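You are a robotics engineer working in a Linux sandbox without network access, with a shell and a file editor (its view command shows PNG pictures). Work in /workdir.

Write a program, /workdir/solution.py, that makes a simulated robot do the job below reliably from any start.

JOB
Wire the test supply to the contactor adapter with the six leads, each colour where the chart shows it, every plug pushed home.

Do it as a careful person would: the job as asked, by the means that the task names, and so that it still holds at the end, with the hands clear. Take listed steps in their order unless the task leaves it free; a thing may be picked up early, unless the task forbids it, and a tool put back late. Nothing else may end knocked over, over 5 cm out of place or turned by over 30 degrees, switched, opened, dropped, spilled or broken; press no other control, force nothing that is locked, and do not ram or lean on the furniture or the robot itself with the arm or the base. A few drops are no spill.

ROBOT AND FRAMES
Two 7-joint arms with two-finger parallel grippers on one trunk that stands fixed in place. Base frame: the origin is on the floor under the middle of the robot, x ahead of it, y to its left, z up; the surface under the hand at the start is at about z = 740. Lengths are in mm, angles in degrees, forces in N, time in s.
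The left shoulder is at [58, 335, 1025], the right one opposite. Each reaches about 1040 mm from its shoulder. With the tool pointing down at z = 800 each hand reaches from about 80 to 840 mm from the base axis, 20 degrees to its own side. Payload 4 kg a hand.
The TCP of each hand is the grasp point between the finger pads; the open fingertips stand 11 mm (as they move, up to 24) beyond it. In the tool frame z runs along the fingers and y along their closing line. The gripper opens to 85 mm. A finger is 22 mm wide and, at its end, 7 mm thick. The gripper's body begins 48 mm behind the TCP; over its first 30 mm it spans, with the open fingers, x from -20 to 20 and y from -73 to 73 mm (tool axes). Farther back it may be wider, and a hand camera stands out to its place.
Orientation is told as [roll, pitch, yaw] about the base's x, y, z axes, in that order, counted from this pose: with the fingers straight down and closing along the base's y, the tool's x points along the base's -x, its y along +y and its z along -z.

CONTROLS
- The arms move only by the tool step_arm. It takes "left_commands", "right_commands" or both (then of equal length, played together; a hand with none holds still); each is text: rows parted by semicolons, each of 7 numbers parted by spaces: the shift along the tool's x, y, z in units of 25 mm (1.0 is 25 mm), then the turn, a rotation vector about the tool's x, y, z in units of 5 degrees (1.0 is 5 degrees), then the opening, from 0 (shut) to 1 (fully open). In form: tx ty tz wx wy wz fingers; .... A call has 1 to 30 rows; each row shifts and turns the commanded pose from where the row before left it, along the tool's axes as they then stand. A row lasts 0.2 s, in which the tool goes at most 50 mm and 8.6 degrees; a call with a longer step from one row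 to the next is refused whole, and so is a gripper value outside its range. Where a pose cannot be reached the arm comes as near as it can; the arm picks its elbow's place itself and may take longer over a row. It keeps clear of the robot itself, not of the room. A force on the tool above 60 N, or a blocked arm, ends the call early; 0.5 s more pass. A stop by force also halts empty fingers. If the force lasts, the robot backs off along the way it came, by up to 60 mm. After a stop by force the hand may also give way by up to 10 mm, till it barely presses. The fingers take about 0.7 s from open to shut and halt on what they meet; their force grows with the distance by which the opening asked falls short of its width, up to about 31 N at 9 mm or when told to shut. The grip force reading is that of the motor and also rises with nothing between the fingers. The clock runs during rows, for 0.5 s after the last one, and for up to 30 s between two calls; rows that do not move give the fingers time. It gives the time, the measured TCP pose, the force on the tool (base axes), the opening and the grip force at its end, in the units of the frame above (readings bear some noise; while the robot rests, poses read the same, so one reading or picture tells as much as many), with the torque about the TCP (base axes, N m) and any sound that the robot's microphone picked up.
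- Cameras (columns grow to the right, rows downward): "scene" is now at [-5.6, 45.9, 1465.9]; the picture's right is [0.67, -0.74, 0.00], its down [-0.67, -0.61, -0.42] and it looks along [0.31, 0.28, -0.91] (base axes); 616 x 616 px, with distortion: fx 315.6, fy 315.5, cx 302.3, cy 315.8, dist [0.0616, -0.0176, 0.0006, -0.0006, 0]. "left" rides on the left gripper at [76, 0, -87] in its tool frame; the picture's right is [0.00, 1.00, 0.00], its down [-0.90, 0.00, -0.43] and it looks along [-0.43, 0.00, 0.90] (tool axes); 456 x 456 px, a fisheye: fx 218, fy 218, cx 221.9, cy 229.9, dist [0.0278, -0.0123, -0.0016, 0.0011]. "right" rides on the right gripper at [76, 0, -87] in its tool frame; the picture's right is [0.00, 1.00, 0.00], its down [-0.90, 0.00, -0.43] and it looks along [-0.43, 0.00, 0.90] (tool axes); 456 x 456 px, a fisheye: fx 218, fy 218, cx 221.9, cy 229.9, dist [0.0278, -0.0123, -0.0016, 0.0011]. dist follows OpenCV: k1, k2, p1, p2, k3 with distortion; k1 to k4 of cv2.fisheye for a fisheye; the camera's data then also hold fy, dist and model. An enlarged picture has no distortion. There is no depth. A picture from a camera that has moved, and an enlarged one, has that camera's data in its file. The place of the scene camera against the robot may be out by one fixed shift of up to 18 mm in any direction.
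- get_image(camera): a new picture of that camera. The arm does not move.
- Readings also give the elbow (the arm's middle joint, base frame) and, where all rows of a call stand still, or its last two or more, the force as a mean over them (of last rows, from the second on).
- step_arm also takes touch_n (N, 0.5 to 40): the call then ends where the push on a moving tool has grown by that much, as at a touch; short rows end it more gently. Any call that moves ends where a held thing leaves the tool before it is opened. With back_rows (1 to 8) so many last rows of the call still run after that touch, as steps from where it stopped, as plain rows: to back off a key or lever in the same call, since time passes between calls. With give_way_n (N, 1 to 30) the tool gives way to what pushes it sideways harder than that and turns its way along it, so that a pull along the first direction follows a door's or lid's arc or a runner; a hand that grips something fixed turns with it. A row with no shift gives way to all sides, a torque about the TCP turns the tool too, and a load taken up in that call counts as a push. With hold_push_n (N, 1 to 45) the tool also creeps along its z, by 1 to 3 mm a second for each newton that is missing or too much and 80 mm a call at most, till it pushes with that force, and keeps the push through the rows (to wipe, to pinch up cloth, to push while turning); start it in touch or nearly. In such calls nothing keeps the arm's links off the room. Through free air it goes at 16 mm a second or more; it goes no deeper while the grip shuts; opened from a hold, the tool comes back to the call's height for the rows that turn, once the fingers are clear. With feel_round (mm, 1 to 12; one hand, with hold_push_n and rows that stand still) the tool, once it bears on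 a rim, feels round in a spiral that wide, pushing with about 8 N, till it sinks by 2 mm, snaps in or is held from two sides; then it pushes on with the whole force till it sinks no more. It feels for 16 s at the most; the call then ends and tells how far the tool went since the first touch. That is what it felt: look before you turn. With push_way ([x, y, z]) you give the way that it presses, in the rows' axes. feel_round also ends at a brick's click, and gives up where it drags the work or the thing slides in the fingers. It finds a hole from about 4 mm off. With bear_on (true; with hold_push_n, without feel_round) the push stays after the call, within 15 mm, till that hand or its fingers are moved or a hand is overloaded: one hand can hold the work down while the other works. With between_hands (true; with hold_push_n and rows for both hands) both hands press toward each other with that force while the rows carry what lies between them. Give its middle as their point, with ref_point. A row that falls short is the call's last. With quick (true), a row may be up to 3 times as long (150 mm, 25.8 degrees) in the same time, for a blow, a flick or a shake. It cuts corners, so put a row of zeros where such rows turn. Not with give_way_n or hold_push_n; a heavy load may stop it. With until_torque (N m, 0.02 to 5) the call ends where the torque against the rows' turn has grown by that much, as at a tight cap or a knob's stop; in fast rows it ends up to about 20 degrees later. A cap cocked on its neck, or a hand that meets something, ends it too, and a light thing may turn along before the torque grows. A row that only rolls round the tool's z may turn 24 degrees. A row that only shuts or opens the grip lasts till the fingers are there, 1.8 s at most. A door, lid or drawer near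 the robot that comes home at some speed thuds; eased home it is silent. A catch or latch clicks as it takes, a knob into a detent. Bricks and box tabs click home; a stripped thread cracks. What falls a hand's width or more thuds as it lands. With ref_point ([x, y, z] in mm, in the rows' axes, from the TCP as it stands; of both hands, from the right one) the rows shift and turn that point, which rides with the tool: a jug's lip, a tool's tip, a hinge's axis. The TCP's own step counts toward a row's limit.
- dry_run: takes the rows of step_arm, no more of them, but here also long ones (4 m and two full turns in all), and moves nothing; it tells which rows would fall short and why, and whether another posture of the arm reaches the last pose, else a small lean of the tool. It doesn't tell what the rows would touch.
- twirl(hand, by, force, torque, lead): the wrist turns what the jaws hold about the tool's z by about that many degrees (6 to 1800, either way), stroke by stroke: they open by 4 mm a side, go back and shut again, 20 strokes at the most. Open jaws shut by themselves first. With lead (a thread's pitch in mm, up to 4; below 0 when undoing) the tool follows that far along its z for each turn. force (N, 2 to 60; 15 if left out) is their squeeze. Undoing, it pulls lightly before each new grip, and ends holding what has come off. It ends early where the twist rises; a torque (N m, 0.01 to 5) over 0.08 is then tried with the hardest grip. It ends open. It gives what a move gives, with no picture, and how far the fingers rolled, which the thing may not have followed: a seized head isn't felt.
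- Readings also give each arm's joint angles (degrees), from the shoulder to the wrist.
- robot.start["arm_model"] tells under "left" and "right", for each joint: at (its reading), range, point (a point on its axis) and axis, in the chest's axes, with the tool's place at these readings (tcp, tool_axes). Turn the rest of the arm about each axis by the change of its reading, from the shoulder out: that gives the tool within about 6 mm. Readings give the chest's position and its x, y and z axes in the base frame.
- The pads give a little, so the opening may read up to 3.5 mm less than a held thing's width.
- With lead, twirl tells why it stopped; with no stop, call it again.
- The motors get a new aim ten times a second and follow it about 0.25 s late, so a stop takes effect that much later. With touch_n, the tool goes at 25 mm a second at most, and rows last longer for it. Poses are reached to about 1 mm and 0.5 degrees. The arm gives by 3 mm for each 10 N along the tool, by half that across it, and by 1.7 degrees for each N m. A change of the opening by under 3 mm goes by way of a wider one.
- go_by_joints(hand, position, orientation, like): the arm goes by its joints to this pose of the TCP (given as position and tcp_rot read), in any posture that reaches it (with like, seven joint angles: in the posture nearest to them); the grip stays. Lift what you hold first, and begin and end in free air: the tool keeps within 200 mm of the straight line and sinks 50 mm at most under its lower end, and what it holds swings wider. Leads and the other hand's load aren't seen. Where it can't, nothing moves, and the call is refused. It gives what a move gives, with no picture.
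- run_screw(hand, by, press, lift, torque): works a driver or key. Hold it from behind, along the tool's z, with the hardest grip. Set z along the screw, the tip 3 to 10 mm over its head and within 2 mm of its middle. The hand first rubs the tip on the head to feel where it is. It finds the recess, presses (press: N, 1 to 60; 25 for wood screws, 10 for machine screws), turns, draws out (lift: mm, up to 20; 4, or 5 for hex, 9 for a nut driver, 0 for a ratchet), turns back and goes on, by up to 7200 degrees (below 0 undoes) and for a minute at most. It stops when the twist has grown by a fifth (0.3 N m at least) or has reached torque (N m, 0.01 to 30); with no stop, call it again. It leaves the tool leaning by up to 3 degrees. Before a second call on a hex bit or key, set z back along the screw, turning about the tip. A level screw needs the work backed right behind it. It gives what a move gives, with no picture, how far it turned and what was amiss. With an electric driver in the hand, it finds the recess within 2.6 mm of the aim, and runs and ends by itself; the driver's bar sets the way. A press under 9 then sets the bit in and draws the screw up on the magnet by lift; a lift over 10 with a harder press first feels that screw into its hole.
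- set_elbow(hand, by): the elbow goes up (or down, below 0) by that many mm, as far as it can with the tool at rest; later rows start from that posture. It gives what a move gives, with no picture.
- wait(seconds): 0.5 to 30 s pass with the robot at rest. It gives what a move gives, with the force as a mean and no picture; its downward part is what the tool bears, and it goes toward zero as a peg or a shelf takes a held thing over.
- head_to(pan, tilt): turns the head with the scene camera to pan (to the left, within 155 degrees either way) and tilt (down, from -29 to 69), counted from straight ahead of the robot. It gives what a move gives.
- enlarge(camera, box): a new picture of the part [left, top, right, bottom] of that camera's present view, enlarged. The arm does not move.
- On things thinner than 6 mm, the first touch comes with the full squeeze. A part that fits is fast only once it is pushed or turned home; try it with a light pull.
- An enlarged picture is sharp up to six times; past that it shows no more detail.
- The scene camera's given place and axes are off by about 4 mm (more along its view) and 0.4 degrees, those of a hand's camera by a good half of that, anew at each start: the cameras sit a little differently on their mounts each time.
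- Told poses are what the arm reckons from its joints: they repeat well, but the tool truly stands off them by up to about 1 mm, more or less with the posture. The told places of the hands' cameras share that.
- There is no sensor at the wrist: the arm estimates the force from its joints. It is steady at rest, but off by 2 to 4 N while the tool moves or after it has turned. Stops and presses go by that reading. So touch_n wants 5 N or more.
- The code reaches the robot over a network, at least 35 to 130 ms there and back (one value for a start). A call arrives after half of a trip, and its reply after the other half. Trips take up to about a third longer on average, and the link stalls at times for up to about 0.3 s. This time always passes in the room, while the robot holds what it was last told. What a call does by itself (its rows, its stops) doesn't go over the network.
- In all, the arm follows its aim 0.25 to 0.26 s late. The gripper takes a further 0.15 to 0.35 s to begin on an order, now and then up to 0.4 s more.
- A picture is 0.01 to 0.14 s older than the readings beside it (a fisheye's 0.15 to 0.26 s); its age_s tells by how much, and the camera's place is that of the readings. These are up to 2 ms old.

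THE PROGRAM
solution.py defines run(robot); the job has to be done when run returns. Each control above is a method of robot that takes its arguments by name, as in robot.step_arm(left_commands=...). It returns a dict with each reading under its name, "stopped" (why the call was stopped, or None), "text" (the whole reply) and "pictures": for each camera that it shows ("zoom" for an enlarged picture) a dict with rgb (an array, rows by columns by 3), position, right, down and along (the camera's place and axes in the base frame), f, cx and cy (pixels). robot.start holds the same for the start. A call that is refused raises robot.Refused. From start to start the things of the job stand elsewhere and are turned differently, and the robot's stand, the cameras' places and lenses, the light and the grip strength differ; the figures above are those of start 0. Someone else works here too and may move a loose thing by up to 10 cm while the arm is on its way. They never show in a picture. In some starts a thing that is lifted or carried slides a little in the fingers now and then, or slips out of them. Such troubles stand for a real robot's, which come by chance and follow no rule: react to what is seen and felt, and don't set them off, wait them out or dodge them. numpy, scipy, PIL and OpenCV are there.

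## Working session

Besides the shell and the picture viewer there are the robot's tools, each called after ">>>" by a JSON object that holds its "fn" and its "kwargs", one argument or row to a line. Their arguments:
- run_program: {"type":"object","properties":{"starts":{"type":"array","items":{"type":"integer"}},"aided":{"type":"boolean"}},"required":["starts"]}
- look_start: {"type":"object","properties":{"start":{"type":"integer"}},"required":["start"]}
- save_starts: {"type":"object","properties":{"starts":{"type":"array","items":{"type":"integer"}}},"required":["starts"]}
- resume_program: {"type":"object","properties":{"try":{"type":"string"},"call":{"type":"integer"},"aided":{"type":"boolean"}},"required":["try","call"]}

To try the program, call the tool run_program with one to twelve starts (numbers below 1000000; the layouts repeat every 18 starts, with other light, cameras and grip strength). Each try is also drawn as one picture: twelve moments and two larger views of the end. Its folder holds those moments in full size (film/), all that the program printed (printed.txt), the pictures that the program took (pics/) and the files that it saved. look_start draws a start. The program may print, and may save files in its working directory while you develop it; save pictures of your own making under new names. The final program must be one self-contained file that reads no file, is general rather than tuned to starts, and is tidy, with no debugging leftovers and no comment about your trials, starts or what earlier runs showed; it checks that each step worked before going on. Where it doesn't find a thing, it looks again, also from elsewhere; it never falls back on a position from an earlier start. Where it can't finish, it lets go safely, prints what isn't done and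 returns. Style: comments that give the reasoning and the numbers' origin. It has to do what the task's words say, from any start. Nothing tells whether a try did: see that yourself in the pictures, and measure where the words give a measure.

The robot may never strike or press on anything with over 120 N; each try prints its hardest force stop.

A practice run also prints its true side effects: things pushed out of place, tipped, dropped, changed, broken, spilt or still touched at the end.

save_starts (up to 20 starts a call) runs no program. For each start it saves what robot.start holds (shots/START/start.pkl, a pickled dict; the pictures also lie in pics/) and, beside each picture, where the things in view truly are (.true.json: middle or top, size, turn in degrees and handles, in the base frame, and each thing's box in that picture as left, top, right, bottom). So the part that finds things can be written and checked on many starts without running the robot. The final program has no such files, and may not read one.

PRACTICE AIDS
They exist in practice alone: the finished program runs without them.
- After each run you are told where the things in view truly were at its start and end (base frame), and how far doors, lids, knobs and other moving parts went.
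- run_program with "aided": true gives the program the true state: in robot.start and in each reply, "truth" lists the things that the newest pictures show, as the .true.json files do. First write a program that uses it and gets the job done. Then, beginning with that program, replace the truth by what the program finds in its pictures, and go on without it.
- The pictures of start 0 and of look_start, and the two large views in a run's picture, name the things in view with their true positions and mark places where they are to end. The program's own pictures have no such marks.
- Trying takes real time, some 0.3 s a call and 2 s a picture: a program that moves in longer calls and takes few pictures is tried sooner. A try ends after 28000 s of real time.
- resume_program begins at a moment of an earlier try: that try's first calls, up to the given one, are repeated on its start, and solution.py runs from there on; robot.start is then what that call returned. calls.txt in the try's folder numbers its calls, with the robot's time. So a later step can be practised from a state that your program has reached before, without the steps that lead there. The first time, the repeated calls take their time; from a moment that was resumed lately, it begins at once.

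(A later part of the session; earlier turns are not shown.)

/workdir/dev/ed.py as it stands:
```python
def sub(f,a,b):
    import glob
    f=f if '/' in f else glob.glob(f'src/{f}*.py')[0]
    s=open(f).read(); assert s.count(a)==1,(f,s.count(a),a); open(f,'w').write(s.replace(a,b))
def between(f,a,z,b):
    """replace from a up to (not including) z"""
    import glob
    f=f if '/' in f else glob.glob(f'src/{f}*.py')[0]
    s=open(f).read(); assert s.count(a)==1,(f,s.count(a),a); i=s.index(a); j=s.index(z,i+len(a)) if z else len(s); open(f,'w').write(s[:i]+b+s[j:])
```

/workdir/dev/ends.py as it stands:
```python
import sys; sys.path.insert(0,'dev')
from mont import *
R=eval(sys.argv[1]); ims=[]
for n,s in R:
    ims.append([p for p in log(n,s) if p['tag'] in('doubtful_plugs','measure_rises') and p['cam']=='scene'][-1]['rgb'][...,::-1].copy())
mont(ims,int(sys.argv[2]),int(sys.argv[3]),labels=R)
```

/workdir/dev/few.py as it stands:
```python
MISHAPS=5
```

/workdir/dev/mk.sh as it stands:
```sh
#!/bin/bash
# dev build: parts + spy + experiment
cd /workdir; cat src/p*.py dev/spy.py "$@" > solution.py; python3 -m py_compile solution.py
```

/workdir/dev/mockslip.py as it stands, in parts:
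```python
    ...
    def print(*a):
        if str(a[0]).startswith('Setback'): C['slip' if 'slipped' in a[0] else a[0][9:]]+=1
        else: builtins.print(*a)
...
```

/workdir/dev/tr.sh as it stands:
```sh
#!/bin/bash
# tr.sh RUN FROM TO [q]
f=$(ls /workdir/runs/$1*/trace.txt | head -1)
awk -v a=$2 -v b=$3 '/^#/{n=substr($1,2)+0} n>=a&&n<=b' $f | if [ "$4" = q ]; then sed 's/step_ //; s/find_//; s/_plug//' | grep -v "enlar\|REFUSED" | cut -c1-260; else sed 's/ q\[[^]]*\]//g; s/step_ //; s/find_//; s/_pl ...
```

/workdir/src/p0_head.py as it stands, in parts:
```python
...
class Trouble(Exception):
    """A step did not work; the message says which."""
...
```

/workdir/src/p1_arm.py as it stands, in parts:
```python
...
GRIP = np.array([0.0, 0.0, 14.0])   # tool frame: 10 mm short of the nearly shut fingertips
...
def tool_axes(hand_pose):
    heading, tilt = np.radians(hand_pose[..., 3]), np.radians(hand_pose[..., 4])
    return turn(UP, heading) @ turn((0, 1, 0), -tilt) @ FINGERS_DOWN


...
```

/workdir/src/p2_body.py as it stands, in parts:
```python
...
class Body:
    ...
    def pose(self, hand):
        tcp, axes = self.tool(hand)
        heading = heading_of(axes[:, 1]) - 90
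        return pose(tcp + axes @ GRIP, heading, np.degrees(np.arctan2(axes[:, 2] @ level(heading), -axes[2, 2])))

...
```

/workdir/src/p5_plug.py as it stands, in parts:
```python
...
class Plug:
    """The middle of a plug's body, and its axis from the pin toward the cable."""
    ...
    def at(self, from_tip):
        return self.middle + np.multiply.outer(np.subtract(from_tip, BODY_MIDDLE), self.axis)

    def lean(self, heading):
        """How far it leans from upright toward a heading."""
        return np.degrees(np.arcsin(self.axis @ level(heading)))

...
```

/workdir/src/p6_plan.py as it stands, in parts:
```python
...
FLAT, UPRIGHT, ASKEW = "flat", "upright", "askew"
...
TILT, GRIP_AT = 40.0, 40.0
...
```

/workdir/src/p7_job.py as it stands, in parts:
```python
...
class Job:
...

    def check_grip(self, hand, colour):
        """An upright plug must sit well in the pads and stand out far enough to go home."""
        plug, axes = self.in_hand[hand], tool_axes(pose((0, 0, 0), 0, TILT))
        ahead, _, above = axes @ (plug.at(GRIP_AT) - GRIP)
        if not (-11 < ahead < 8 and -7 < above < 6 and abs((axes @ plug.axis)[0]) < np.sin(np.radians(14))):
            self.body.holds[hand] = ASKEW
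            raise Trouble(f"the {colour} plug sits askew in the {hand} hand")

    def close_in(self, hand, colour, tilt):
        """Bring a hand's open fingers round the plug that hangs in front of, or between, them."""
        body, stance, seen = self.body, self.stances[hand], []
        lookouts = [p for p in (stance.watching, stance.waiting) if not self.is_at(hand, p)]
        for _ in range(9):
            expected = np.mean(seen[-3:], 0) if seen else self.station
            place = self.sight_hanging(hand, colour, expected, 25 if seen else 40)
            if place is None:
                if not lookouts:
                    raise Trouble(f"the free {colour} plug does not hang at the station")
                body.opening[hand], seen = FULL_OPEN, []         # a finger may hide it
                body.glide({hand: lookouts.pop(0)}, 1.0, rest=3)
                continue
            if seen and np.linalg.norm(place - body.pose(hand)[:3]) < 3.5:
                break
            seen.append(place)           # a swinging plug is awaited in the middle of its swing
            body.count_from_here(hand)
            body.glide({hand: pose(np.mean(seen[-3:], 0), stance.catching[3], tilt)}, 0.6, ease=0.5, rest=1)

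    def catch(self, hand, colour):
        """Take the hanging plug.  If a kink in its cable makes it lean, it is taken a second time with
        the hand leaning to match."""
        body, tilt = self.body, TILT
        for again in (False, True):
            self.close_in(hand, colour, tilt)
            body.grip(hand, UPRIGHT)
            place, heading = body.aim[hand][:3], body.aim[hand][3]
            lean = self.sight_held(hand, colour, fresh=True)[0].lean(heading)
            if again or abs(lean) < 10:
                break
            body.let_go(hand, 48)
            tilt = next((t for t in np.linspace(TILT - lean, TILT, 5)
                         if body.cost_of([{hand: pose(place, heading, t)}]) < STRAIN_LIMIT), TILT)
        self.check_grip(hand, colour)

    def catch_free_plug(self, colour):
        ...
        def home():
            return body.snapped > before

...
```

>>> {"fn": "run_program", "kwargs": {
  "starts": [0,1,4,6,9,13],
  "aided": true
}}

```text
start 0: the program ran to its end; ended at 1003 s after 431 calls; force stops 0; side effects: none; picture: runs/041_start0/film.png
truly, at the start (base frame, mm): red lead middle [300.0, 622.0, 743.0]; red plug middle [409.0, 614.0, 746.0], turned -106.0 degrees; red plug middle [397.0, 572.0, 746.0], turned -106.0 degrees; grey lead middle [313.0, 442.0, 744.0]; grey plug middle [394.0, 522.0, 746.0], turned -56.0 degrees; grey plug middle [411.0, 480.0, 746.0], turned -55.0 degrees; green lead middle [298.0, 381.0, 744.0]; green plug middle [398.0, 426.0, 746.0], turned -77.0 degrees; green plug middle [408.0, 383.0, 746.0], turned -79.0 degrees; brown lead middle [277.0, 279.0, 743.0]; brown plug middle [382.0, 310.0, 746.0], turned -85.0 degrees; brown plug middle [386.0, 266.0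, 746.0], turned -85.0 degrees; blue lead middle [302.0, 172.0, 743.0]; blue plug middle [405.0, 212.0, 746.0], turned -81.0 degrees; blue plug middle [412.0, 168.0, 746.0], turned -81.0 degrees; black lead middle [253.0, 98.0, 743.0]
truly, at the end (base frame, mm): red lead middle [550.0, 310.0, 873.0]; red plug middle [504.0, 381.0, 800.0], turned -11.0 degrees; red plug middle [507.0, 224.0, 800.0], turned 177.0 degrees; grey lead middle [602.0, 335.0, 876.0]; grey plug middle [554.0, 384.0, 800.0], turned 34.0 degrees; grey plug middle [557.0, 266.0, 800.0], turned -178.0 degrees; green lead middle [536.0, 382.0, 890.0]; green plug middle [501.0, 423.0, 800.0], turned -14.0 degrees; green plug middle [507.0, 308.0, 800.0], turned -167.0 degrees; brown lead middle [578.0, 399.0, 888.0]; brown plug middle [548.0, 468.0, 800.0], turned 1.0 degrees; brown plug middle [557.0, 308.0, 801.0], turned -167.0 degrees; blue lead middle [487.0, 361.0, 884.0]; blue plug middle [499.0, 465.0, 800.0], turned -21.0 degrees; blue plug middle [507.0, 266.0, 800.0], turned 178.0 degrees; black lead middle [573.0, 331.0, 824.0]
#389 Setback: the blue plug sits askew in the right hand.
#431 All twelve plugs snapped home and stand where the chart shows them.

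start 1: the program ran to its end; ended at 921 s after 421 calls; force stops 0; side effects: none; picture: runs/041_start1/film.png
truly, at the start (base frame, mm): red lead middle [727.0, 388.0, 743.0]; red plug middle [776.0, 290.0, 746.0], turned -165.0 degrees; red plug middle [734.0, 279.0, 746.0], turned -165.0 degrees; grey lead middle [626.0, 335.0, 743.0]; grey plug middle [675.0, 237.0, 746.0], turned -165.0 degrees; grey plug middle [633.0, 226.0, 746.0], turned -165.0 degrees; green lead middle [576.0, 209.0, 743.0]; green plug middle [667.0, 148.0, 746.0], turned -135.0 degrees; green plug middle [636.0, 117.0, 746.0], turned -135.0 degrees; brown lead middle [456.0, 166.0, 743.0]; brown plug middle [546.0, 103.0, 746.0], turned -137.0 degrees; brown plug middle [513.0, 73.0, 746.0], turned -137.0 degrees; blue lead middle [402.0, 79.0, 743.0]; blue plug middle [495.0, 20.0, 746.0], turned -134.0 degrees; blue plug middle [464.0, -11.0, 746.0], turned -134.0 degrees; black lead middle [335.0, 27.0, 743.0]
truly, at the end (base frame, mm): red lead middle [665.0, -23.0, 830.0]; red plug middle [576.0, -54.0, 800.0], turned 145.0 degrees; red plug middle [686.0, 58.0, 800.0], turned -124.0 degrees; grey lead middle [725.0, -54.0, 855.0]; grey plug middle [719.0, 21.0, 800.0], turned -87.0 degrees; grey plug middle [642.0, -56.0, 800.0], turned 174.0 degrees; green lead middle [718.0, 15.0, 863.0]; green plug middle [717.0, 86.0, 800.0], turned -100.0 degrees; green plug middle [633.0, 9.0, 800.0], turned -174.0 degrees; brown lead middle [739.0, -8.0, 884.0]; brown plug middle [781.0, 78.0, 801.0], turned -105.0 degrees; brown plug middle [670.0, -25.0, 800.0], turned 169.0 degrees; blue lead middle [686.0, 25.0, 885.0]; blue plug middle [748.0, 115.0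, 800.0], turned -105.0 degrees; blue plug middle [605.0, -23.0, 800.0], turned 174.0 degrees; black lead middle [716.0, -46.0, 850.0]
#418 All twelve plugs snapped home and stand where the chart shows them.

start 4: the program ran to its end; ended at 1000 s after 474 calls; force stops 0; side effects: none; picture: runs/041_start4/film.png
truly, at the start (base frame, mm): red lead middle [654.0, 213.0, 744.0]; red plug middle [752.0, 166.0, 746.0], turned -125.0 degrees; red plug middle [726.0, 130.0, 746.0], turned -132.0 degrees; grey lead middle [662.0, 159.0, 743.0]; grey plug middle [728.0, 71.0, 746.0], turned -155.0 degrees; grey plug middle [688.0, 53.0, 746.0], turned -155.0 degrees; green lead middle [554.0, 39.0, 743.0]; green plug middle [647.0, -19.0, 746.0], turned -133.0 degrees; green plug middle [617.0, -51.0, 746.0], turned -133.0 degrees; brown lead middle [494.0, -25.0, 743.0]; brown plug middle [592.0, -75.0, 746.0], turned -128.0 degrees; brown plug middle [565.0, -109.0, 746.0], turned -128.0 degrees; blue lead middle [421.0, -50.0, 743.0]; blue plug middle [509.0, -119.0, 746.0], turned -138.0 degrees; blue plug middle [471.0, -144.0, 746.0], turned -138.0 degrees; black lead middle [363.0, -134.0, 743.0]
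truly, at the end (base frame, mm): red lead middle [677.0, -163.0, 852.0]; red plug middle [695.0, -92.0, 800.0], turned 27.0 degrees; red plug middle [588.0, -200.0, 800.0], turned -97.0 degrees; grey lead middle [729.0, -196.0, 878.0]; grey plug middle [731.0, -128.0, 800.0], turned -84.0 degrees; grey plug middle [652.0, -206.0, 800.0], turned 176.0 degrees; green lead middle [723.0, -131.0, 876.0]; green plug middle [725.0, -63.0, 800.0], turned -103.0 degrees; green plug middle [647.0, -141.0, 800.0], turned -169.0 degrees; brown lead middle [756.0, -161.0, 877.0]; brown plug middle [790.0, -69.0, 800.0], turned -104.0 degrees; brown plug middle [682.0, -176.0, 800.0], turned 175.0 degrees; blue lead middle [702.0, -128.0, 883.0]; blue plug middle [755.0, -34.0, 800.0], turned -108.0 degrees; blue plug middle [618.0, -171.0, 800.0], turned 177.0 degrees; black lead middle [715.0, -200.0, 869.0]
#273 Setback: the red plug sits askew in the left hand.
#474 All twelve plugs snapped home and stand where the chart shows them.

start 6: the program ran to its end; ended at 960 s after 458 calls; force stops 0; side effects: none; picture: runs/041_start6/film.png
truly, at the start (base frame, mm): red lead middle [760.0, 247.0, 743.0]; red plug middle [832.0, 164.0, 746.0], turned -151.0 degrees; red plug middle [793.0, 143.0, 746.0], turned -151.0 degrees; grey lead middle [582.0, 184.0, 743.0]; grey plug middle [680.0, 135.0, 746.0], turned -128.0 degrees; grey plug middle [653.0, 101.0, 746.0], turned -128.0 degrees; green lead middle [544.0, 91.0, 743.0]; green plug middle [633.0, 27.0, 746.0], turned -138.0 degrees; green plug middle [600.0, -3.0, 746.0], turned -138.0 degrees; brown lead middle [466.0, 52.0, 743.0]; brown plug middle [537.0, -31.0, 746.0], turned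 -151.0 degrees; brown plug middle [499.0, -53.0, 746.0], turned -151.0 degrees; blue lead middle [401.0, -57.0, 743.0]; blue plug middle [486.0, -126.0, 746.0], turned -140.0 degrees; blue plug middle [452.0, -154.0, 746.0], turned -140.0 degrees; black lead middle [304.0, -162.0, 743.0]
truly, at the end (base frame, mm): red lead middle [636.0, -118.0, 832.0]; red plug middle [552.0, -165.0, 800.0], turned 143.0 degrees; red plug middle [660.0, -57.0, 800.0], turned -122.0 degrees; grey lead middle [699.0, -162.0, 871.0]; grey plug middle [695.0, -93.0, 800.0], turned -83.0 degrees; grey plug middle [617.0, -171.0, 800.0], turned 176.0 degrees; green lead middle [695.0, -95.0, 867.0]; green plug middle [689.0, -28.0, 800.0], turned -101.0 degrees; green plug middle [612.0, -106.0, 800.0], turned -168.0 degrees; brown lead middle [721.0, -128.0, 874.0]; brown plug middle [755.0, -33.0, 800.0], turned -108.0 degrees; brown plug middle [647.0, -141.0, 800.0], turned 177.0 degrees; blue lead middle [657.0, -82.0, 888.0]; blue plug middle [719.0, 2.0, 800.0], turned -110.0 degrees; blue plug middle [582.0, -135.0, 800.0], turned 178.0 degrees; black lead middle [682.0, -166.0, 865.0]
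#89 Setback: the grey plug is not where it was seen.
#458 All twelve plugs snapped home and stand where the chart shows them.

start 9: the program ran to its end; ended at 912 s after 420 calls; force stops 0; side effects: none; picture: runs/041_start9/film.png
truly, at the start (base frame, mm): red lead middle [703.0, 275.0, 743.0]; red plug middle [750.0, 176.0, 746.0], turned -166.0 degrees; red plug middle [707.0, 166.0, 746.0], turned -166.0 degrees; grey lead middle [554.0, 162.0, 743.0]; grey plug middle [656.0, 121.0, 746.0], turned -123.0 degrees; grey plug middle [632.0, 84.0, 746.0], turned -123.0 degrees; green lead middle [541.0, 86.0, 743.0]; green plug middle [628.0, 19.0, 746.0], turned -139.0 degrees; green plug middle [595.0, -10.0, 746.0], turned -139.0 degrees; brown lead middle [461.0, 85.0, 743.0]; brown plug middle [521.0, -6.0, 746.0], turned -158.0 degrees; brown plug middle [480.0, -23.0, 746.0], turned -158.0 degrees; blue lead middle [374.0, -27.0, 743.0]; blue plug middle [462.0, -93.0, 746.0], turned -139.0 degrees; blue plug middle [429.0, -122.0, 746.0], turned -139.0 degrees; black lead middle [310.0, -116.0, 743.0]
truly, at the end (base frame, mm): red lead middle [625.0, -107.0, 828.0]; red plug middle [545.0, -160.0, 800.0], turned 165.0 degrees; red plug middle [660.0, -57.0, 800.0], turned -128.0 degrees; grey lead middle [701.0, -160.0, 859.0]; grey plug middle [695.0, -93.0, 800.0], turned -82.0 degrees; grey plug middle [610.0, -161.0, 800.0], turned -180.0 degrees; green lead middle [680.0, -93.0, 875.0]; green plug middle [690.0, -28.0, 800.0], turned -103.0 degrees; green plug middle [600.0, -97.0, 800.0], turned -166.0 degrees; brown lead middle [710.0, -118.0, 881.0]; brown plug middle [755.0, -33.0, 800.0], turned -106.0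 degrees; brown plug middle [638.0, -130.0, 801.0], turned 180.0 degrees; blue lead middle [661.0, -88.0, 883.0]; blue plug middle [719.0, 2.0, 800.0], turned -108.0 degrees; blue plug middle [573.0, -128.0, 800.0], turned -177.0 degrees; black lead middle [678.0, -165.0, 860.0]
#420 All twelve plugs snapped home and stand where the chart shows them.

start 13: the program ran to its end; ended at 1005 s after 449 calls; force stops 0; side effects: none; picture: runs/041_start13/film.png
truly, at the start (base frame, mm): red lead middle [453.0, 309.0, 743.0]; red plug middle [562.0, 309.0, 746.0], turned -102.0 degrees; red plug middle [553.0, 265.0, 746.0], turned -102.0 degrees; grey lead middle [362.0, 140.0, 743.0]; grey plug middle [469.0, 161.0, 746.0], turned -91.0 degrees; grey plug middle [469.0, 117.0, 746.0], turned -91.0 degrees; green lead middle [408.0, 0.0, 744.0]; green plug middle [509.0, 43.0, 746.0], turned -77.0 degrees; green plug middle [517.0, 0.0, 746.0], turned -77.0 degrees; brown lead middle [400.0, -44.0, 744.0]; brown plug middle [505.0, -45.0, 746.0], turned -105.0 degrees; brown plug middle [506.0, -80.0, 746.0], turned -100.0 degrees; blue lead middle [418.0, -133.0, 755.0]; blue plug middle [528.0, -131.0, 746.0], turned 77.0 degrees; blue plug middle [513.0, -171.0, 746.0], turned 5.0 degrees; black lead middle [422.0, -224.0, 743.0]
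truly, at the end (base frame, mm): red lead middle [660.0, -46.0, 863.0]; red plug middle [607.0, 26.0, 800.0], turned -44.0 degrees; red plug middle [607.0, -126.0, 800.0], turned -120.0 degrees; grey lead middle [712.0, -17.0, 862.0]; grey plug middle [657.0, 26.0, 800.0], turned -42.0 degrees; grey plug middle [657.0, -84.0, 800.0], turned -126.0 degrees; green lead middle [627.0, 33.0, 820.0]; green plug middle [607.0, 68.0, 800.0], turned 83.0 degrees; green plug middle [607.0, -42.0, 800.0], turned 44.0 degrees; brown lead middle [706.0, 23.0, 863.0]; brown plug middle [657.0, 110.0, 800.0], turned -69.0 degrees; brown plug middle [657.0, -42.0, 800.0], turned -132.0 degrees; blue lead middle [582.0, 9.0, 822.0]; blue plug middle [607.0, -84.0, 800.0], turned -48.0 degrees; blue plug middle [607.0, 110.0, 800.0], turned -135.0 degrees; black lead middle [701.0, -35.0, 860.0]
#230 Setback: the fingers met something beside the green plug.
#448 All twelve plugs snapped home and stand where the chart shows them.
```

```bash
cd /workdir; python3 dev/ends.py "[(41,s) for s in (0,1,4,6,9,13)]" 3 616; dev/tr.sh 041_start0 372 402; echo; dev/tr.sh 041_start4 258 284; echo; dev/tr.sh 041_start6 80 92; echo; dev/tr.sh 041_start13 222 244
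```

```text
#372 [887.4] pick_up<next_step | r [367.3,206.4,1158.4] [-30,32] F[-2.8,-1.3,-2.3] w12.2
#373 [889.0] set_fingers<catch_free | l [289.0,699.7,1182.7] [0,-122] F[-1.0,0.8,-1.6] w54.7
#374 [893.0] reach<travel | l [399.8,335.2,882.5] [-40,-68] F[-2.1,0.7,-0.7] w54.7
#375 [894.2] catch_free<next_step | l [418.6,289.6,862.8] [-40,-68] F[-1.5,0.9,-0.2] w54.7
      hanging blue [432.7 236.3 842.1] ax [0.01 0.06 1.  ] merit 0.78 vs expected [ -2.5 -12.8   8.1] off [ 0.7 -2.9  0.1]
#377 [896.0] close_in<catch | l [429.5,246.0,862.2] [-40,-68] F[-1.0,0.3,-1.7] w54.7
      hanging blue [432.5 238.7 842.4] ax [0.01 0.06 1.  ] merit 0.66 vs expected [-0.3  1.9  0.3] off [ 0.5 -0.4  0.5]
#379 [897.9] set_fingers<grip | l [428.6,245.5,861.8] [-40,-68] F[-0.7,-0.1,-1.6] w12.9
      held blue [431.8 238.6 841.6] ax [-0.04  0.07  1.  ] merit 0.59 vs expected [-0.2  1.5 -0.5] off [-0.1 -0.5  0.6]
#381 [903.2] carry<take_anew | l [409.6,348.3,894.2] [-36,-68] F[-0.2,-0.9,-1.5] w12.9 | r [403.4,198.2,1112.8] [-30,32] F[-1.4,1.5,0.8] w12.2
#382 [908.8] carry<take_anew | l [409.3,373.6,1006.3] [-22,-68] F[-0.1,1.9,1.1] w12.9 | r [386.0,148.5,1004.4] [-22,32] F[0.1,-0.2,0.2] w12.2
#383 [916.5] carry<take_anew | l [416.0,293.5,1142.1] [-18,-68] F[-1.2,-0.5,0.2] w12.9 | r [415.2,236.4,852.1] [-40,31] F[0.5,-1.6,1.7] w12.2
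#384 [917.9] set_fingers<let_go | r [415.8,237.0,852.2] [-40,31] F[2.0,-3.3,-1.2] w48.3
      hanging blue [437.3 269.  841. ] ax [ 0.05 -0.05  1.  ] merit 0.74 vs expected [ 2.1 20.   7. ] off [ 4.2 12.1  2. ]
#386 [919.9] close_in<catch | r [429.9,264.1,860.5] [-40,32] F[1.5,-1.3,0.3] w48.3
      hanging blue [435.4 270.1 840.3] ax [ 0.06 -0.04  1.  ] merit 0.69 vs expected [-2.5  1.6 -0.7] off [3.2 7.2 1.3]
#388 [921.5] set_fingers<grip | r [429.9,264.0,860.6] [-40,32] F[0.2,-2.0,-1.0] w11.9
      held blue [418.3 257.8 839.6] ax [0.13 0.09 0.99] merit 0.47 vs expected [-19.3 -11.   -1.3] off [1.  0.6 0.7]
>>> Setback: the blue plug sits askew in the right hand.
#390 [923.2] carry<take_anew | l [416.0,293.7,1142.0] [-18,-68] F[0.0,0.2,-0.7] w12.9 | r [427.7,244.1,853.9] [-40,32] F[-0.9,-1.2,0.4] w11.9
#391 [924.6] set_fingers<let_go | r [427.5,244.3,854.0] [-40,32] F[-0.7,-0.3,0.4] w47.6
      hanging blue [427.9 254.8 839.4] ax [0.1  0.01 1.  ] merit 0.70 vs expected [-7.3  5.7  5.4] off [10.7  7.8  0.4]
#393 [926.4] close_in<catch | r [420.9,250.0,859.3] [-40,31] F[3.6,-1.1,1.9] w47.6
      hanging blue [423.6 256.7 839.3] ax [0.11 0.   0.99] merit 0.69 vs expected [-5.2  1.8 -0. ] off [ 0.4 -0.3  0.3]
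#395 [928.0] close_in<catch | r [420.0,251.0,859.1] [-40,32] F[0.4,-0.4,2.2] w47.6
      hanging blue [424.1 256.7 839.4] ax [ 0.1  -0.    0.99] merit 0.72 vs expected [-2.5  0.9  0.1] off [ 0.9 -0.3  0.4]
#397 [929.7] set_fingers<grip | r [419.5,251.0,858.6] [-40,32] F[1.3,-0.3,3.2] w12.9
      held blue [425.  254.7 839.4] ax [0.06 0.04 1.  ] merit 0.65 vs expected [-2.1 -1.   0.5] off [ 0.9 -0.4  0.4]
#399 [934.3] carry<carry_over | l [430.2,284.3,1096.5] [-18,-68] F[-1.5,1.6,0.4] w12.9 | r [383.5,175.4,894.3] [-36,32] F[-0.8,-0.8,-4.2] w12.9
#400 [940.1] carry<carry_over | l [409.3,374.2,1005.4] [-22,-68] F[2.4,-1.0,-1.5] w12.9 | r [386.4,149.5,1005.9] [-22,32] F[-0.6,-0.8,3.6] w12.9
#401 [946.6] carry<carry_over | l [460.6,477.6,963.5] [-16,-17] F[-2.2,-2.6,0.2] w12.9 | r [468.2,263.9,964.2] [-22,10] F[-2.5,-0.2,-1.0] w12.9
#402 [948.0] connect<next_step | r [499.2,265.9,872.6] [-40,0] F[-2.9,2.6,-1.1] w12.9

      held red [ 587.  -197.5  849.4] ax [-0.04  0.03  1.  ] merit 0.65 vs expected [0.5 0.1 0.1] off [ 1.   0.4 -0.6]
      fit_panel [ 636.  -188.3  784.5] hd -44.8 rings 3.0 moved [-0.1  0.6  0. ]
#259 [558.3] line_up<hole | r [583.2,-196.4,840.1] [-40,-49] F[2.1,1.6,1.9] w12.8
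      held red [ 587.5 -199.9  819.5] ax [-0.05  0.04  1.  ] merit 0.65 vs expected [-0.4  0.4  0.2] off [ 0.6  1.1 -0.5]
      fit_panel [ 636.1 -188.5  784.5] hd -44.9 rings 2.7 moved [0.  0.5 0. ]
#261 [559.4] line_up<hole | r [583.9,-195.7,840.4] [-40,-49] F[1.6,1.7,1.6] w12.8
#262 [560.6] nudge<press | r [583.3,-195.9,830.7] [-40,-49] F[0.8,0.4,5.0] w12.8
#263 [561.4] nudge<press | r [583.2,-195.9,830.5] [-40,-49] F[3.5,0.4,3.0] w12.8
#264 [562.9] nudge<press | r [583.4,-195.6,822.1] [-40,-49] F[-2.8,-1.4,19.3] w12.8 !! heard: snap
#265 [563.6] nudge<press | r [583.5,-195.8,822.2] [-40,-49] F[1.8,-0.3,2.4] w12.8
#266 [565.1] set_fingers<let_go | r [583.6,-195.8,822.2] [-40,-49] F[1.2,0.1,1.0] w23.2
#267 [566.9] take_freest<withdraw | r [562.7,-171.5,826.3] [-40,-49] F[1.5,-1.3,-2.0] w23.2
#268 [571.6] take_freest<get_clear | r [466.0,-196.5,829.5] [0,-49] F[-1.2,1.0,-0.8] w23.2
#269 [576.5] take_freest<withdraw | r [435.8,-226.6,931.4] [0,-49] F[1.0,2.0,-0.4] w23.2
#270 [583.0] reach<rest | r [333.9,-570.4,1185.1] [0,139] F[0.6,3.5,-0.6] w23.2
#271 [584.3] connect<next_step | l [691.7,-86.1,872.0] [-40,-60] F[0.5,0.7,1.3] w12.8
      held red [691.3 -85.3 851.8] ax [-0.1   0.17  0.98] merit 0.55 vs expected [-0.3  0.9 -0.5] off [-0.5 -0.6  1.8]
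#273 [586.0] nudge<plug_in | l [691.9,-86.3,911.8] [-40,-61] F[0.1,-0.7,2.3] w12.8
>>> Setback: the red plug sits askew in the left hand.
#274 [589.4] draw<pull_out | l [695.6,-39.8,963.7] [-22,-61] F[0.7,0.9,-2.6] w12.8
#275 [593.1] reach<travel | r [438.7,-358.5,1046.2] [0,-135] F[0.3,1.4,-1.2] w23.2
#276 [597.6] reach<travel | r [537.2,-141.9,903.8] [-40,-49] F[0.5,0.9,2.3] w23.2
#277 [600.0] grip_seated<pull_out | r [563.7,-171.3,859.5] [-40,-49] F[2.0,0.6,2.7] w23.2
#278 [601.5] grip_seated<pull_out | r [582.3,-193.7,821.1] [-40,-49] F[1.4,0.7,1.9] w23.2
#279 [602.9] set_fingers<grip | r [582.2,-193.9,821.2] [-40,-49] F[0.8,-0.3,1.8] w12.8
#280 [603.7] nudge<grip_in_socket | r [582.2,-193.9,821.2] [-40,-49] F[0.8,-0.5,2.0] w12.8
#281 [605.8] nudge<pull_out | r [582.4,-194.3,871.4] [-40,-49] F[1.1,0.6,0.9] w12.8 !! heard: pop
      held red [ 588.8 -199.6  852.2] ax [-0.03  0.05  1.  ] merit 0.60 vs expected [0.4 1.5 0.5] off [0.8 0.3 0.2]
#283 [610.6] draw<pull_out | r [545.5,-190.6,962.9] [-15,-49] F[1.9,1.3,-0.6] w12.8
#284 [616.0] carry<take_anew | l [638.9,48.2,1006.1] [-22,-64] F[0.0,0.3,-0.4] w12.8 | r [509.9,-88.9,1006.7] [-22,-15] F[-1.8,-1.4,2.0] w12.8

#80 [170.6] take_freest<get_clear | l [703.4,87.9,830.1] [-8,-57] F[-1.7,-0.8,-0.2] w23.6
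#81 [175.7] take_freest<withdraw | l [733.0,118.3,931.8] [-8,-57] F[-0.8,2.9,-0.4] w23.6
#82 [180.5] reach<rest | l [415.8,340.1,1184.7] [0,-179] F[1.9,1.4,-0.2] w23.6
===== grey
      follow_panel 1 [0. 0. 0.] 0
      follow_panel -1 [0. 0. 0.] 0
      lyings grey [692.4 140.9 746.5] hd 142 cl [0.   0.24] off [14.   4.7  0.5]; [664.8 105.5 746.5] hd 142 cl [0.  0.2] off [13.4  3.2  0.5]
#85 [186.1] reach<travel | l [694.2,142.5,896.5] [0,142] F[1.1,3.5,-0.5] w23.6
      lyings grey [650.6 103.2 746.5] hd 142 cl [0.01 0.  ] off [-0.9  0.9  0.5]; [679.9 137.5 746.5] hd -37 cl [0.01 0.  ] off [-1.7  3.7  0.5]
#87 [191.1] reach<travel | l [687.0,139.8,854.0] [0,-127] F[1.6,3.1,-0.3] w23.6
#88 [194.7] reach<travel | l [680.6,137.7,811.5] [0,-37] F[-0.3,0.1,1.8] w23.6
      lyings grey [679.  136.6 746.5] hd 142 cl [0.   0.01] off [0.6 0.3 0.5]; [652.  102.  746.5] hd 142 cl [0.02 0.01] off [ 0.6 -0.2  0.5]
>>> Setback: the grey plug is not where it was seen.
#90 [198.9] take_freest<withdraw | l [680.2,137.8,881.6] [0,-37] F[0.3,1.1,-0.7] w23.6
#91 [204.6] reach<rest | l [415.8,340.0,1184.9] [0,-179] F[0.6,0.8,-1.9] w23.6
      follow_panel 1 [0. 0. 0.] 0
      follow_panel -1 [0. 0. 0.] 0

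      lyings green [525.5   9.6 746.5] hd -118 cl [0.08 0.5 ] off [6.4 5.3 0.5]; [541.2  -8.8 746.5] hd -139 cl [0.65 0.02] off [5.7 4.5 0.5]
#223 [516.6] reach<travel | l [523.3,10.1,895.0] [0,-118] F[-1.0,2.6,4.9] w22.8
      lyings green [521.3   4.9 746.5] hd -118 cl [0.   0.51] off [2.2 0.6 0.5]; [535.8 -14.7 746.5] hd -139 cl [0.71 0.06] off [ 0.3 -1.4  0.5]
#225 [518.8] reach<travel | l [518.8,6.4,810.6] [0,-118] F[-0.8,1.3,5.6] w22.8
      lyings green [520.6   3.7 746.5] hd -118 cl [0.03 0.46] off [ 1.6 -0.5  0.5]; [536.6 -14.4 746.5] hd -139 cl [0.58 0.26] off [ 1.2 -1.1  0.5]
#227 [520.3] pick_up<next_step | l [517.6,4.3,781.8] [0,-118] F[-1.9,2.3,3.4] w22.8
#228 [521.8] pick_up<next_step | l [517.6,4.4,773.1] [0,-118] F[0.5,-0.3,1.8] w22.8 !! stopped in row 4 (left hand): the force on the tool changed by as much as was asked
#229 [522.6] nudge<pick_up | l [518.0,4.1,772.9] [0,-118] F[0.0,0.9,6.9] w22.8
#230 [524.4] set_fingers<pick_up | l [518.0,4.1,773.0] [0,-118] F[0.8,0.5,2.0] w48.0
>>> Setback: the fingers met something beside the green plug.
#231 [527.8] take_freest<withdraw | l [517.7,4.7,840.1] [0,-118] F[0.3,-1.7,-1.3] w48.0
#232 [532.0] reach<rest | l [381.3,437.3,1185.8] [0,-162] F[-0.7,-2.0,-1.2] w48.0
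      follow_panel 1 [0. 0. 0.] 0
      follow_panel -1 [0. 0. 0.] 0
      lyings green [529.1   6.4 746.5] hd -118 cl [0.08 0.06] off [6.  5.1 0.5]; [552.2 -19.7 746.5] hd -148 cl [0.09 0.06] off [5.9 5.4 0.5]
#235 [538.1] reach<travel | l [528.1,3.6,896.9] [12,-118] F[-0.9,-0.1,-1.7] w22.8
      lyings green [525.1   0.3 746.5] hd -119 cl [0.01 0.07] off [ 2.1 -1.   0.5]; [547.7 -26.2 746.5] hd -149 cl [0.08 0.42] off [ 1.4 -1.1  0.5]
#237 [540.4] reach<travel | l [524.4,0.4,811.3] [0,-118] F[0.2,-0.8,0.6] w22.8
      lyings green [524.9   1.3 746.5] hd -118 cl [0.01 0.04] off [1.8 0.1 0.5]
#239 [542.1] pick_up<next_step | l [524.6,2.2,781.1] [0,-118] F[0.6,0.1,-1.9] w22.8
#240 [543.4] pick_up<next_step | l [524.6,2.0,765.8] [0,-118] F[1.0,-0.4,1.1] w22.8
#241 [544.6] set_fingers<grip | l [524.6,2.1,765.9] [0,-118] F[0.0,0.2,1.5] w12.8
#242 [546.2] nudge<draw_free | l [525.0,2.4,896.0] [0,-118] F[0.0,1.2,1.3] w12.8
#243 [555.1] draw<draw_free | l [525.2,2.8,1103.6] [0,-118] F[-0.2,-3.5,-1.0] w12.8
#244 [557.7] draw_free<pick_up | l [525.2,2.5,1042.9] [0,-118] F[-1.3,-2.9,-0.6] w12.8
```

View /workdir/tmp/a.png

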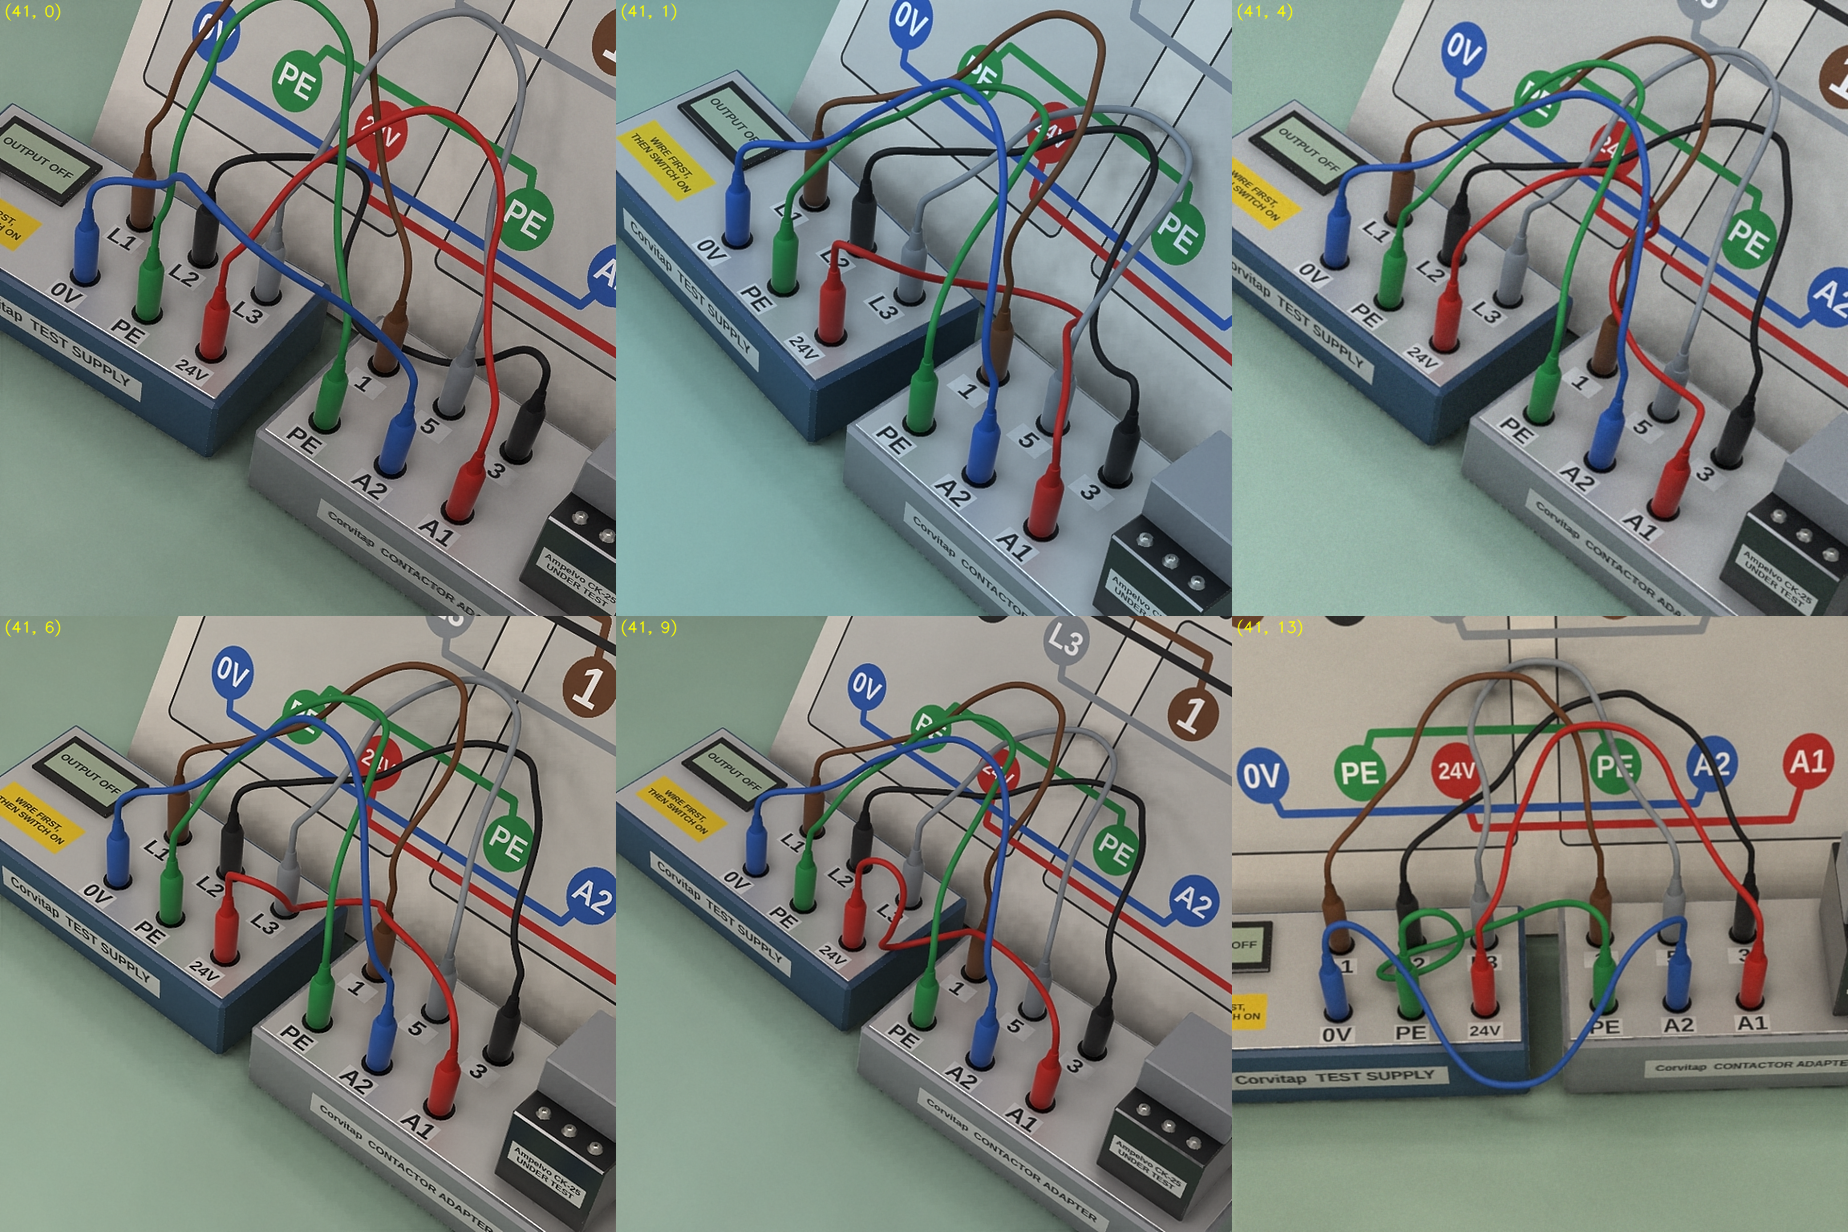

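```bash
cd /workdir && python3 -c "
import random; random.seed(5)
print([18*random.randrange(600,50000)+l for l in (2,3,5,7,8,10,11,12,14,15,16,17)])"; for s in 0 1 4 6 9 13; do echo -n "$s: catches "; grep -c "grip | \|set_fingers<grip" runs/041_start$s/trace.txt; done; grep -B1 -A3 "held_plug red" runs/041_start4/trace.txt | grep "held\|hanging" | cut -c1-150 | head -20
```

```text
[745598, 312123, 885839, 433735, 825290, 883612, 779969, 636060, 45014, 560085, 304594, 776375]
0: catches 19
1: catches 19
4: catches 22
6: catches 19
9: catches 18
13: catches 18
#240 [1135|515.1] enlar sight_held<catch pic63
      find_held_plug red [614.7 -44.7 889.4] ax [-0.06  0.01  1.  ] merit 0.61 vs expected [-2.8  1.3 -1.1] off [-0.1  0.2 -0.6]
#253 [1207|540.3] enlar sight_held<catch pic68
      find_held_plug red [595.2 -42.7 846.3] ax [-0.07  0.16  0.99] merit 0.60 vs expected [-3.9  8.1  0. ] off [ 0.3 -0.   1.3]
#258 [1255|556.8] enlar sight_held<line_up pic69
      find_held_plug red [ 587.  -197.5  849.4] ax [-0.04  0.03  1.  ] merit 0.65 vs expected [0.5 0.1 0.1] off [ 1.   0.4 -0.6]
#260 [1261|558.3] enlar sight_held<line_up pic70
      find_held_plug red [ 587.5 -199.9  819.5] ax [-0.05  0.04  1.  ] merit 0.65 vs expected [-0.4  0.4  0.2] off [ 0.6  1.1 -0.5]
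#272 [1324|584.3] enlar sight_held<line_up pic71
      find_held_plug red [691.3 -85.3 851.8] ax [-0.1   0.17  0.98] merit 0.55 vs expected [-0.3  0.9 -0.5] off [-0.5 -0.6  1.8]
#282 [1376|605.8] enlar sight_held<pull_out pic72
      find_held_plug red [ 588.8 -199.6  852.2] ax [-0.03  0.05  1.  ] merit 0.60 vs expected [0.4 1.5 0.5] off [0.8 0.3 0.2]
#295 [1449|631.7] enlar sight_held<catch pic77
      find_held_plug red [611.1 -41.1 849.7] ax [-0.08  0.16  0.98] merit 0.54 vs expected [ 0.  -1.   0.2] off [ 2.3 -5.4  0.7]
#297 [1453|633.2] enlar sight_hanging<close_in pic78
      find_hanging_plug red [612.1 -45.4 848.6] ax [0.15 0.24 0.96] merit 0.49 vs expected [-3.8  9.6 14.6] off [ 1.8 -8.8 -1.3]
#303 [1466|638.2] enlar sight_held<catch pic81
      find_held_plug red [609.7 -40.8 847.6] ax [-0.05  0.04  1.  ] merit 0.55 vs expected [-0.7  1.  -2.2] off [ 1.8 -4.9  0.6]
#308 [1519|654.2] enlar sight_held<line_up pic82
      find_held_plug red [ 588.6 -200.1  850.4] ax [-0.03  0.04  1.  ] merit 0.62 vs expected [-0.5 -0.3 -0.6] off [ 0.7  0.8 -0.6]
```

```bash
cd /workdir && cat > tmp/e.py <<'EOF'
exec(open('dev/ed.py').read())
between('p7','    def check_grip','    def close_in','''    def check_grip(self, hand, colour, leeway=1.0):
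        """An upright plug must sit well in the pads and stand out far enough to go home."""
        plug, axes = self.in_hand[hand], tool_axes(pose((0, 0, 0), 0, TILT))
        ahead, _, above = axes @ (plug.at(GRIP_AT) - GRIP) / leeway
        if not (-9.5 < ahead < 7 and -6 < above < 5 and abs(Plug(GRIP, axes @ plug.axis).lean(0)) < 12 * leeway):
            self.body.holds[hand] = ASKEW
            raise Trouble(f"the {colour} plug sits askew in the {hand} hand")

''')
sub('p7','''            self.check_grip(hand, colour)
            panel, rings''','''            self.check_grip(hand, colour, 1.25)      # a new grip is far more work here than at the station
            panel, rings''')
sub('p7','if again or abs(lean) < 10:','if again or abs(lean) < 9:')
EOF
python3 tmp/e.py; dev/mk.sh dev/full.py dev/few.py; cp -r src keep/src_042
```

```text
(no output)
```

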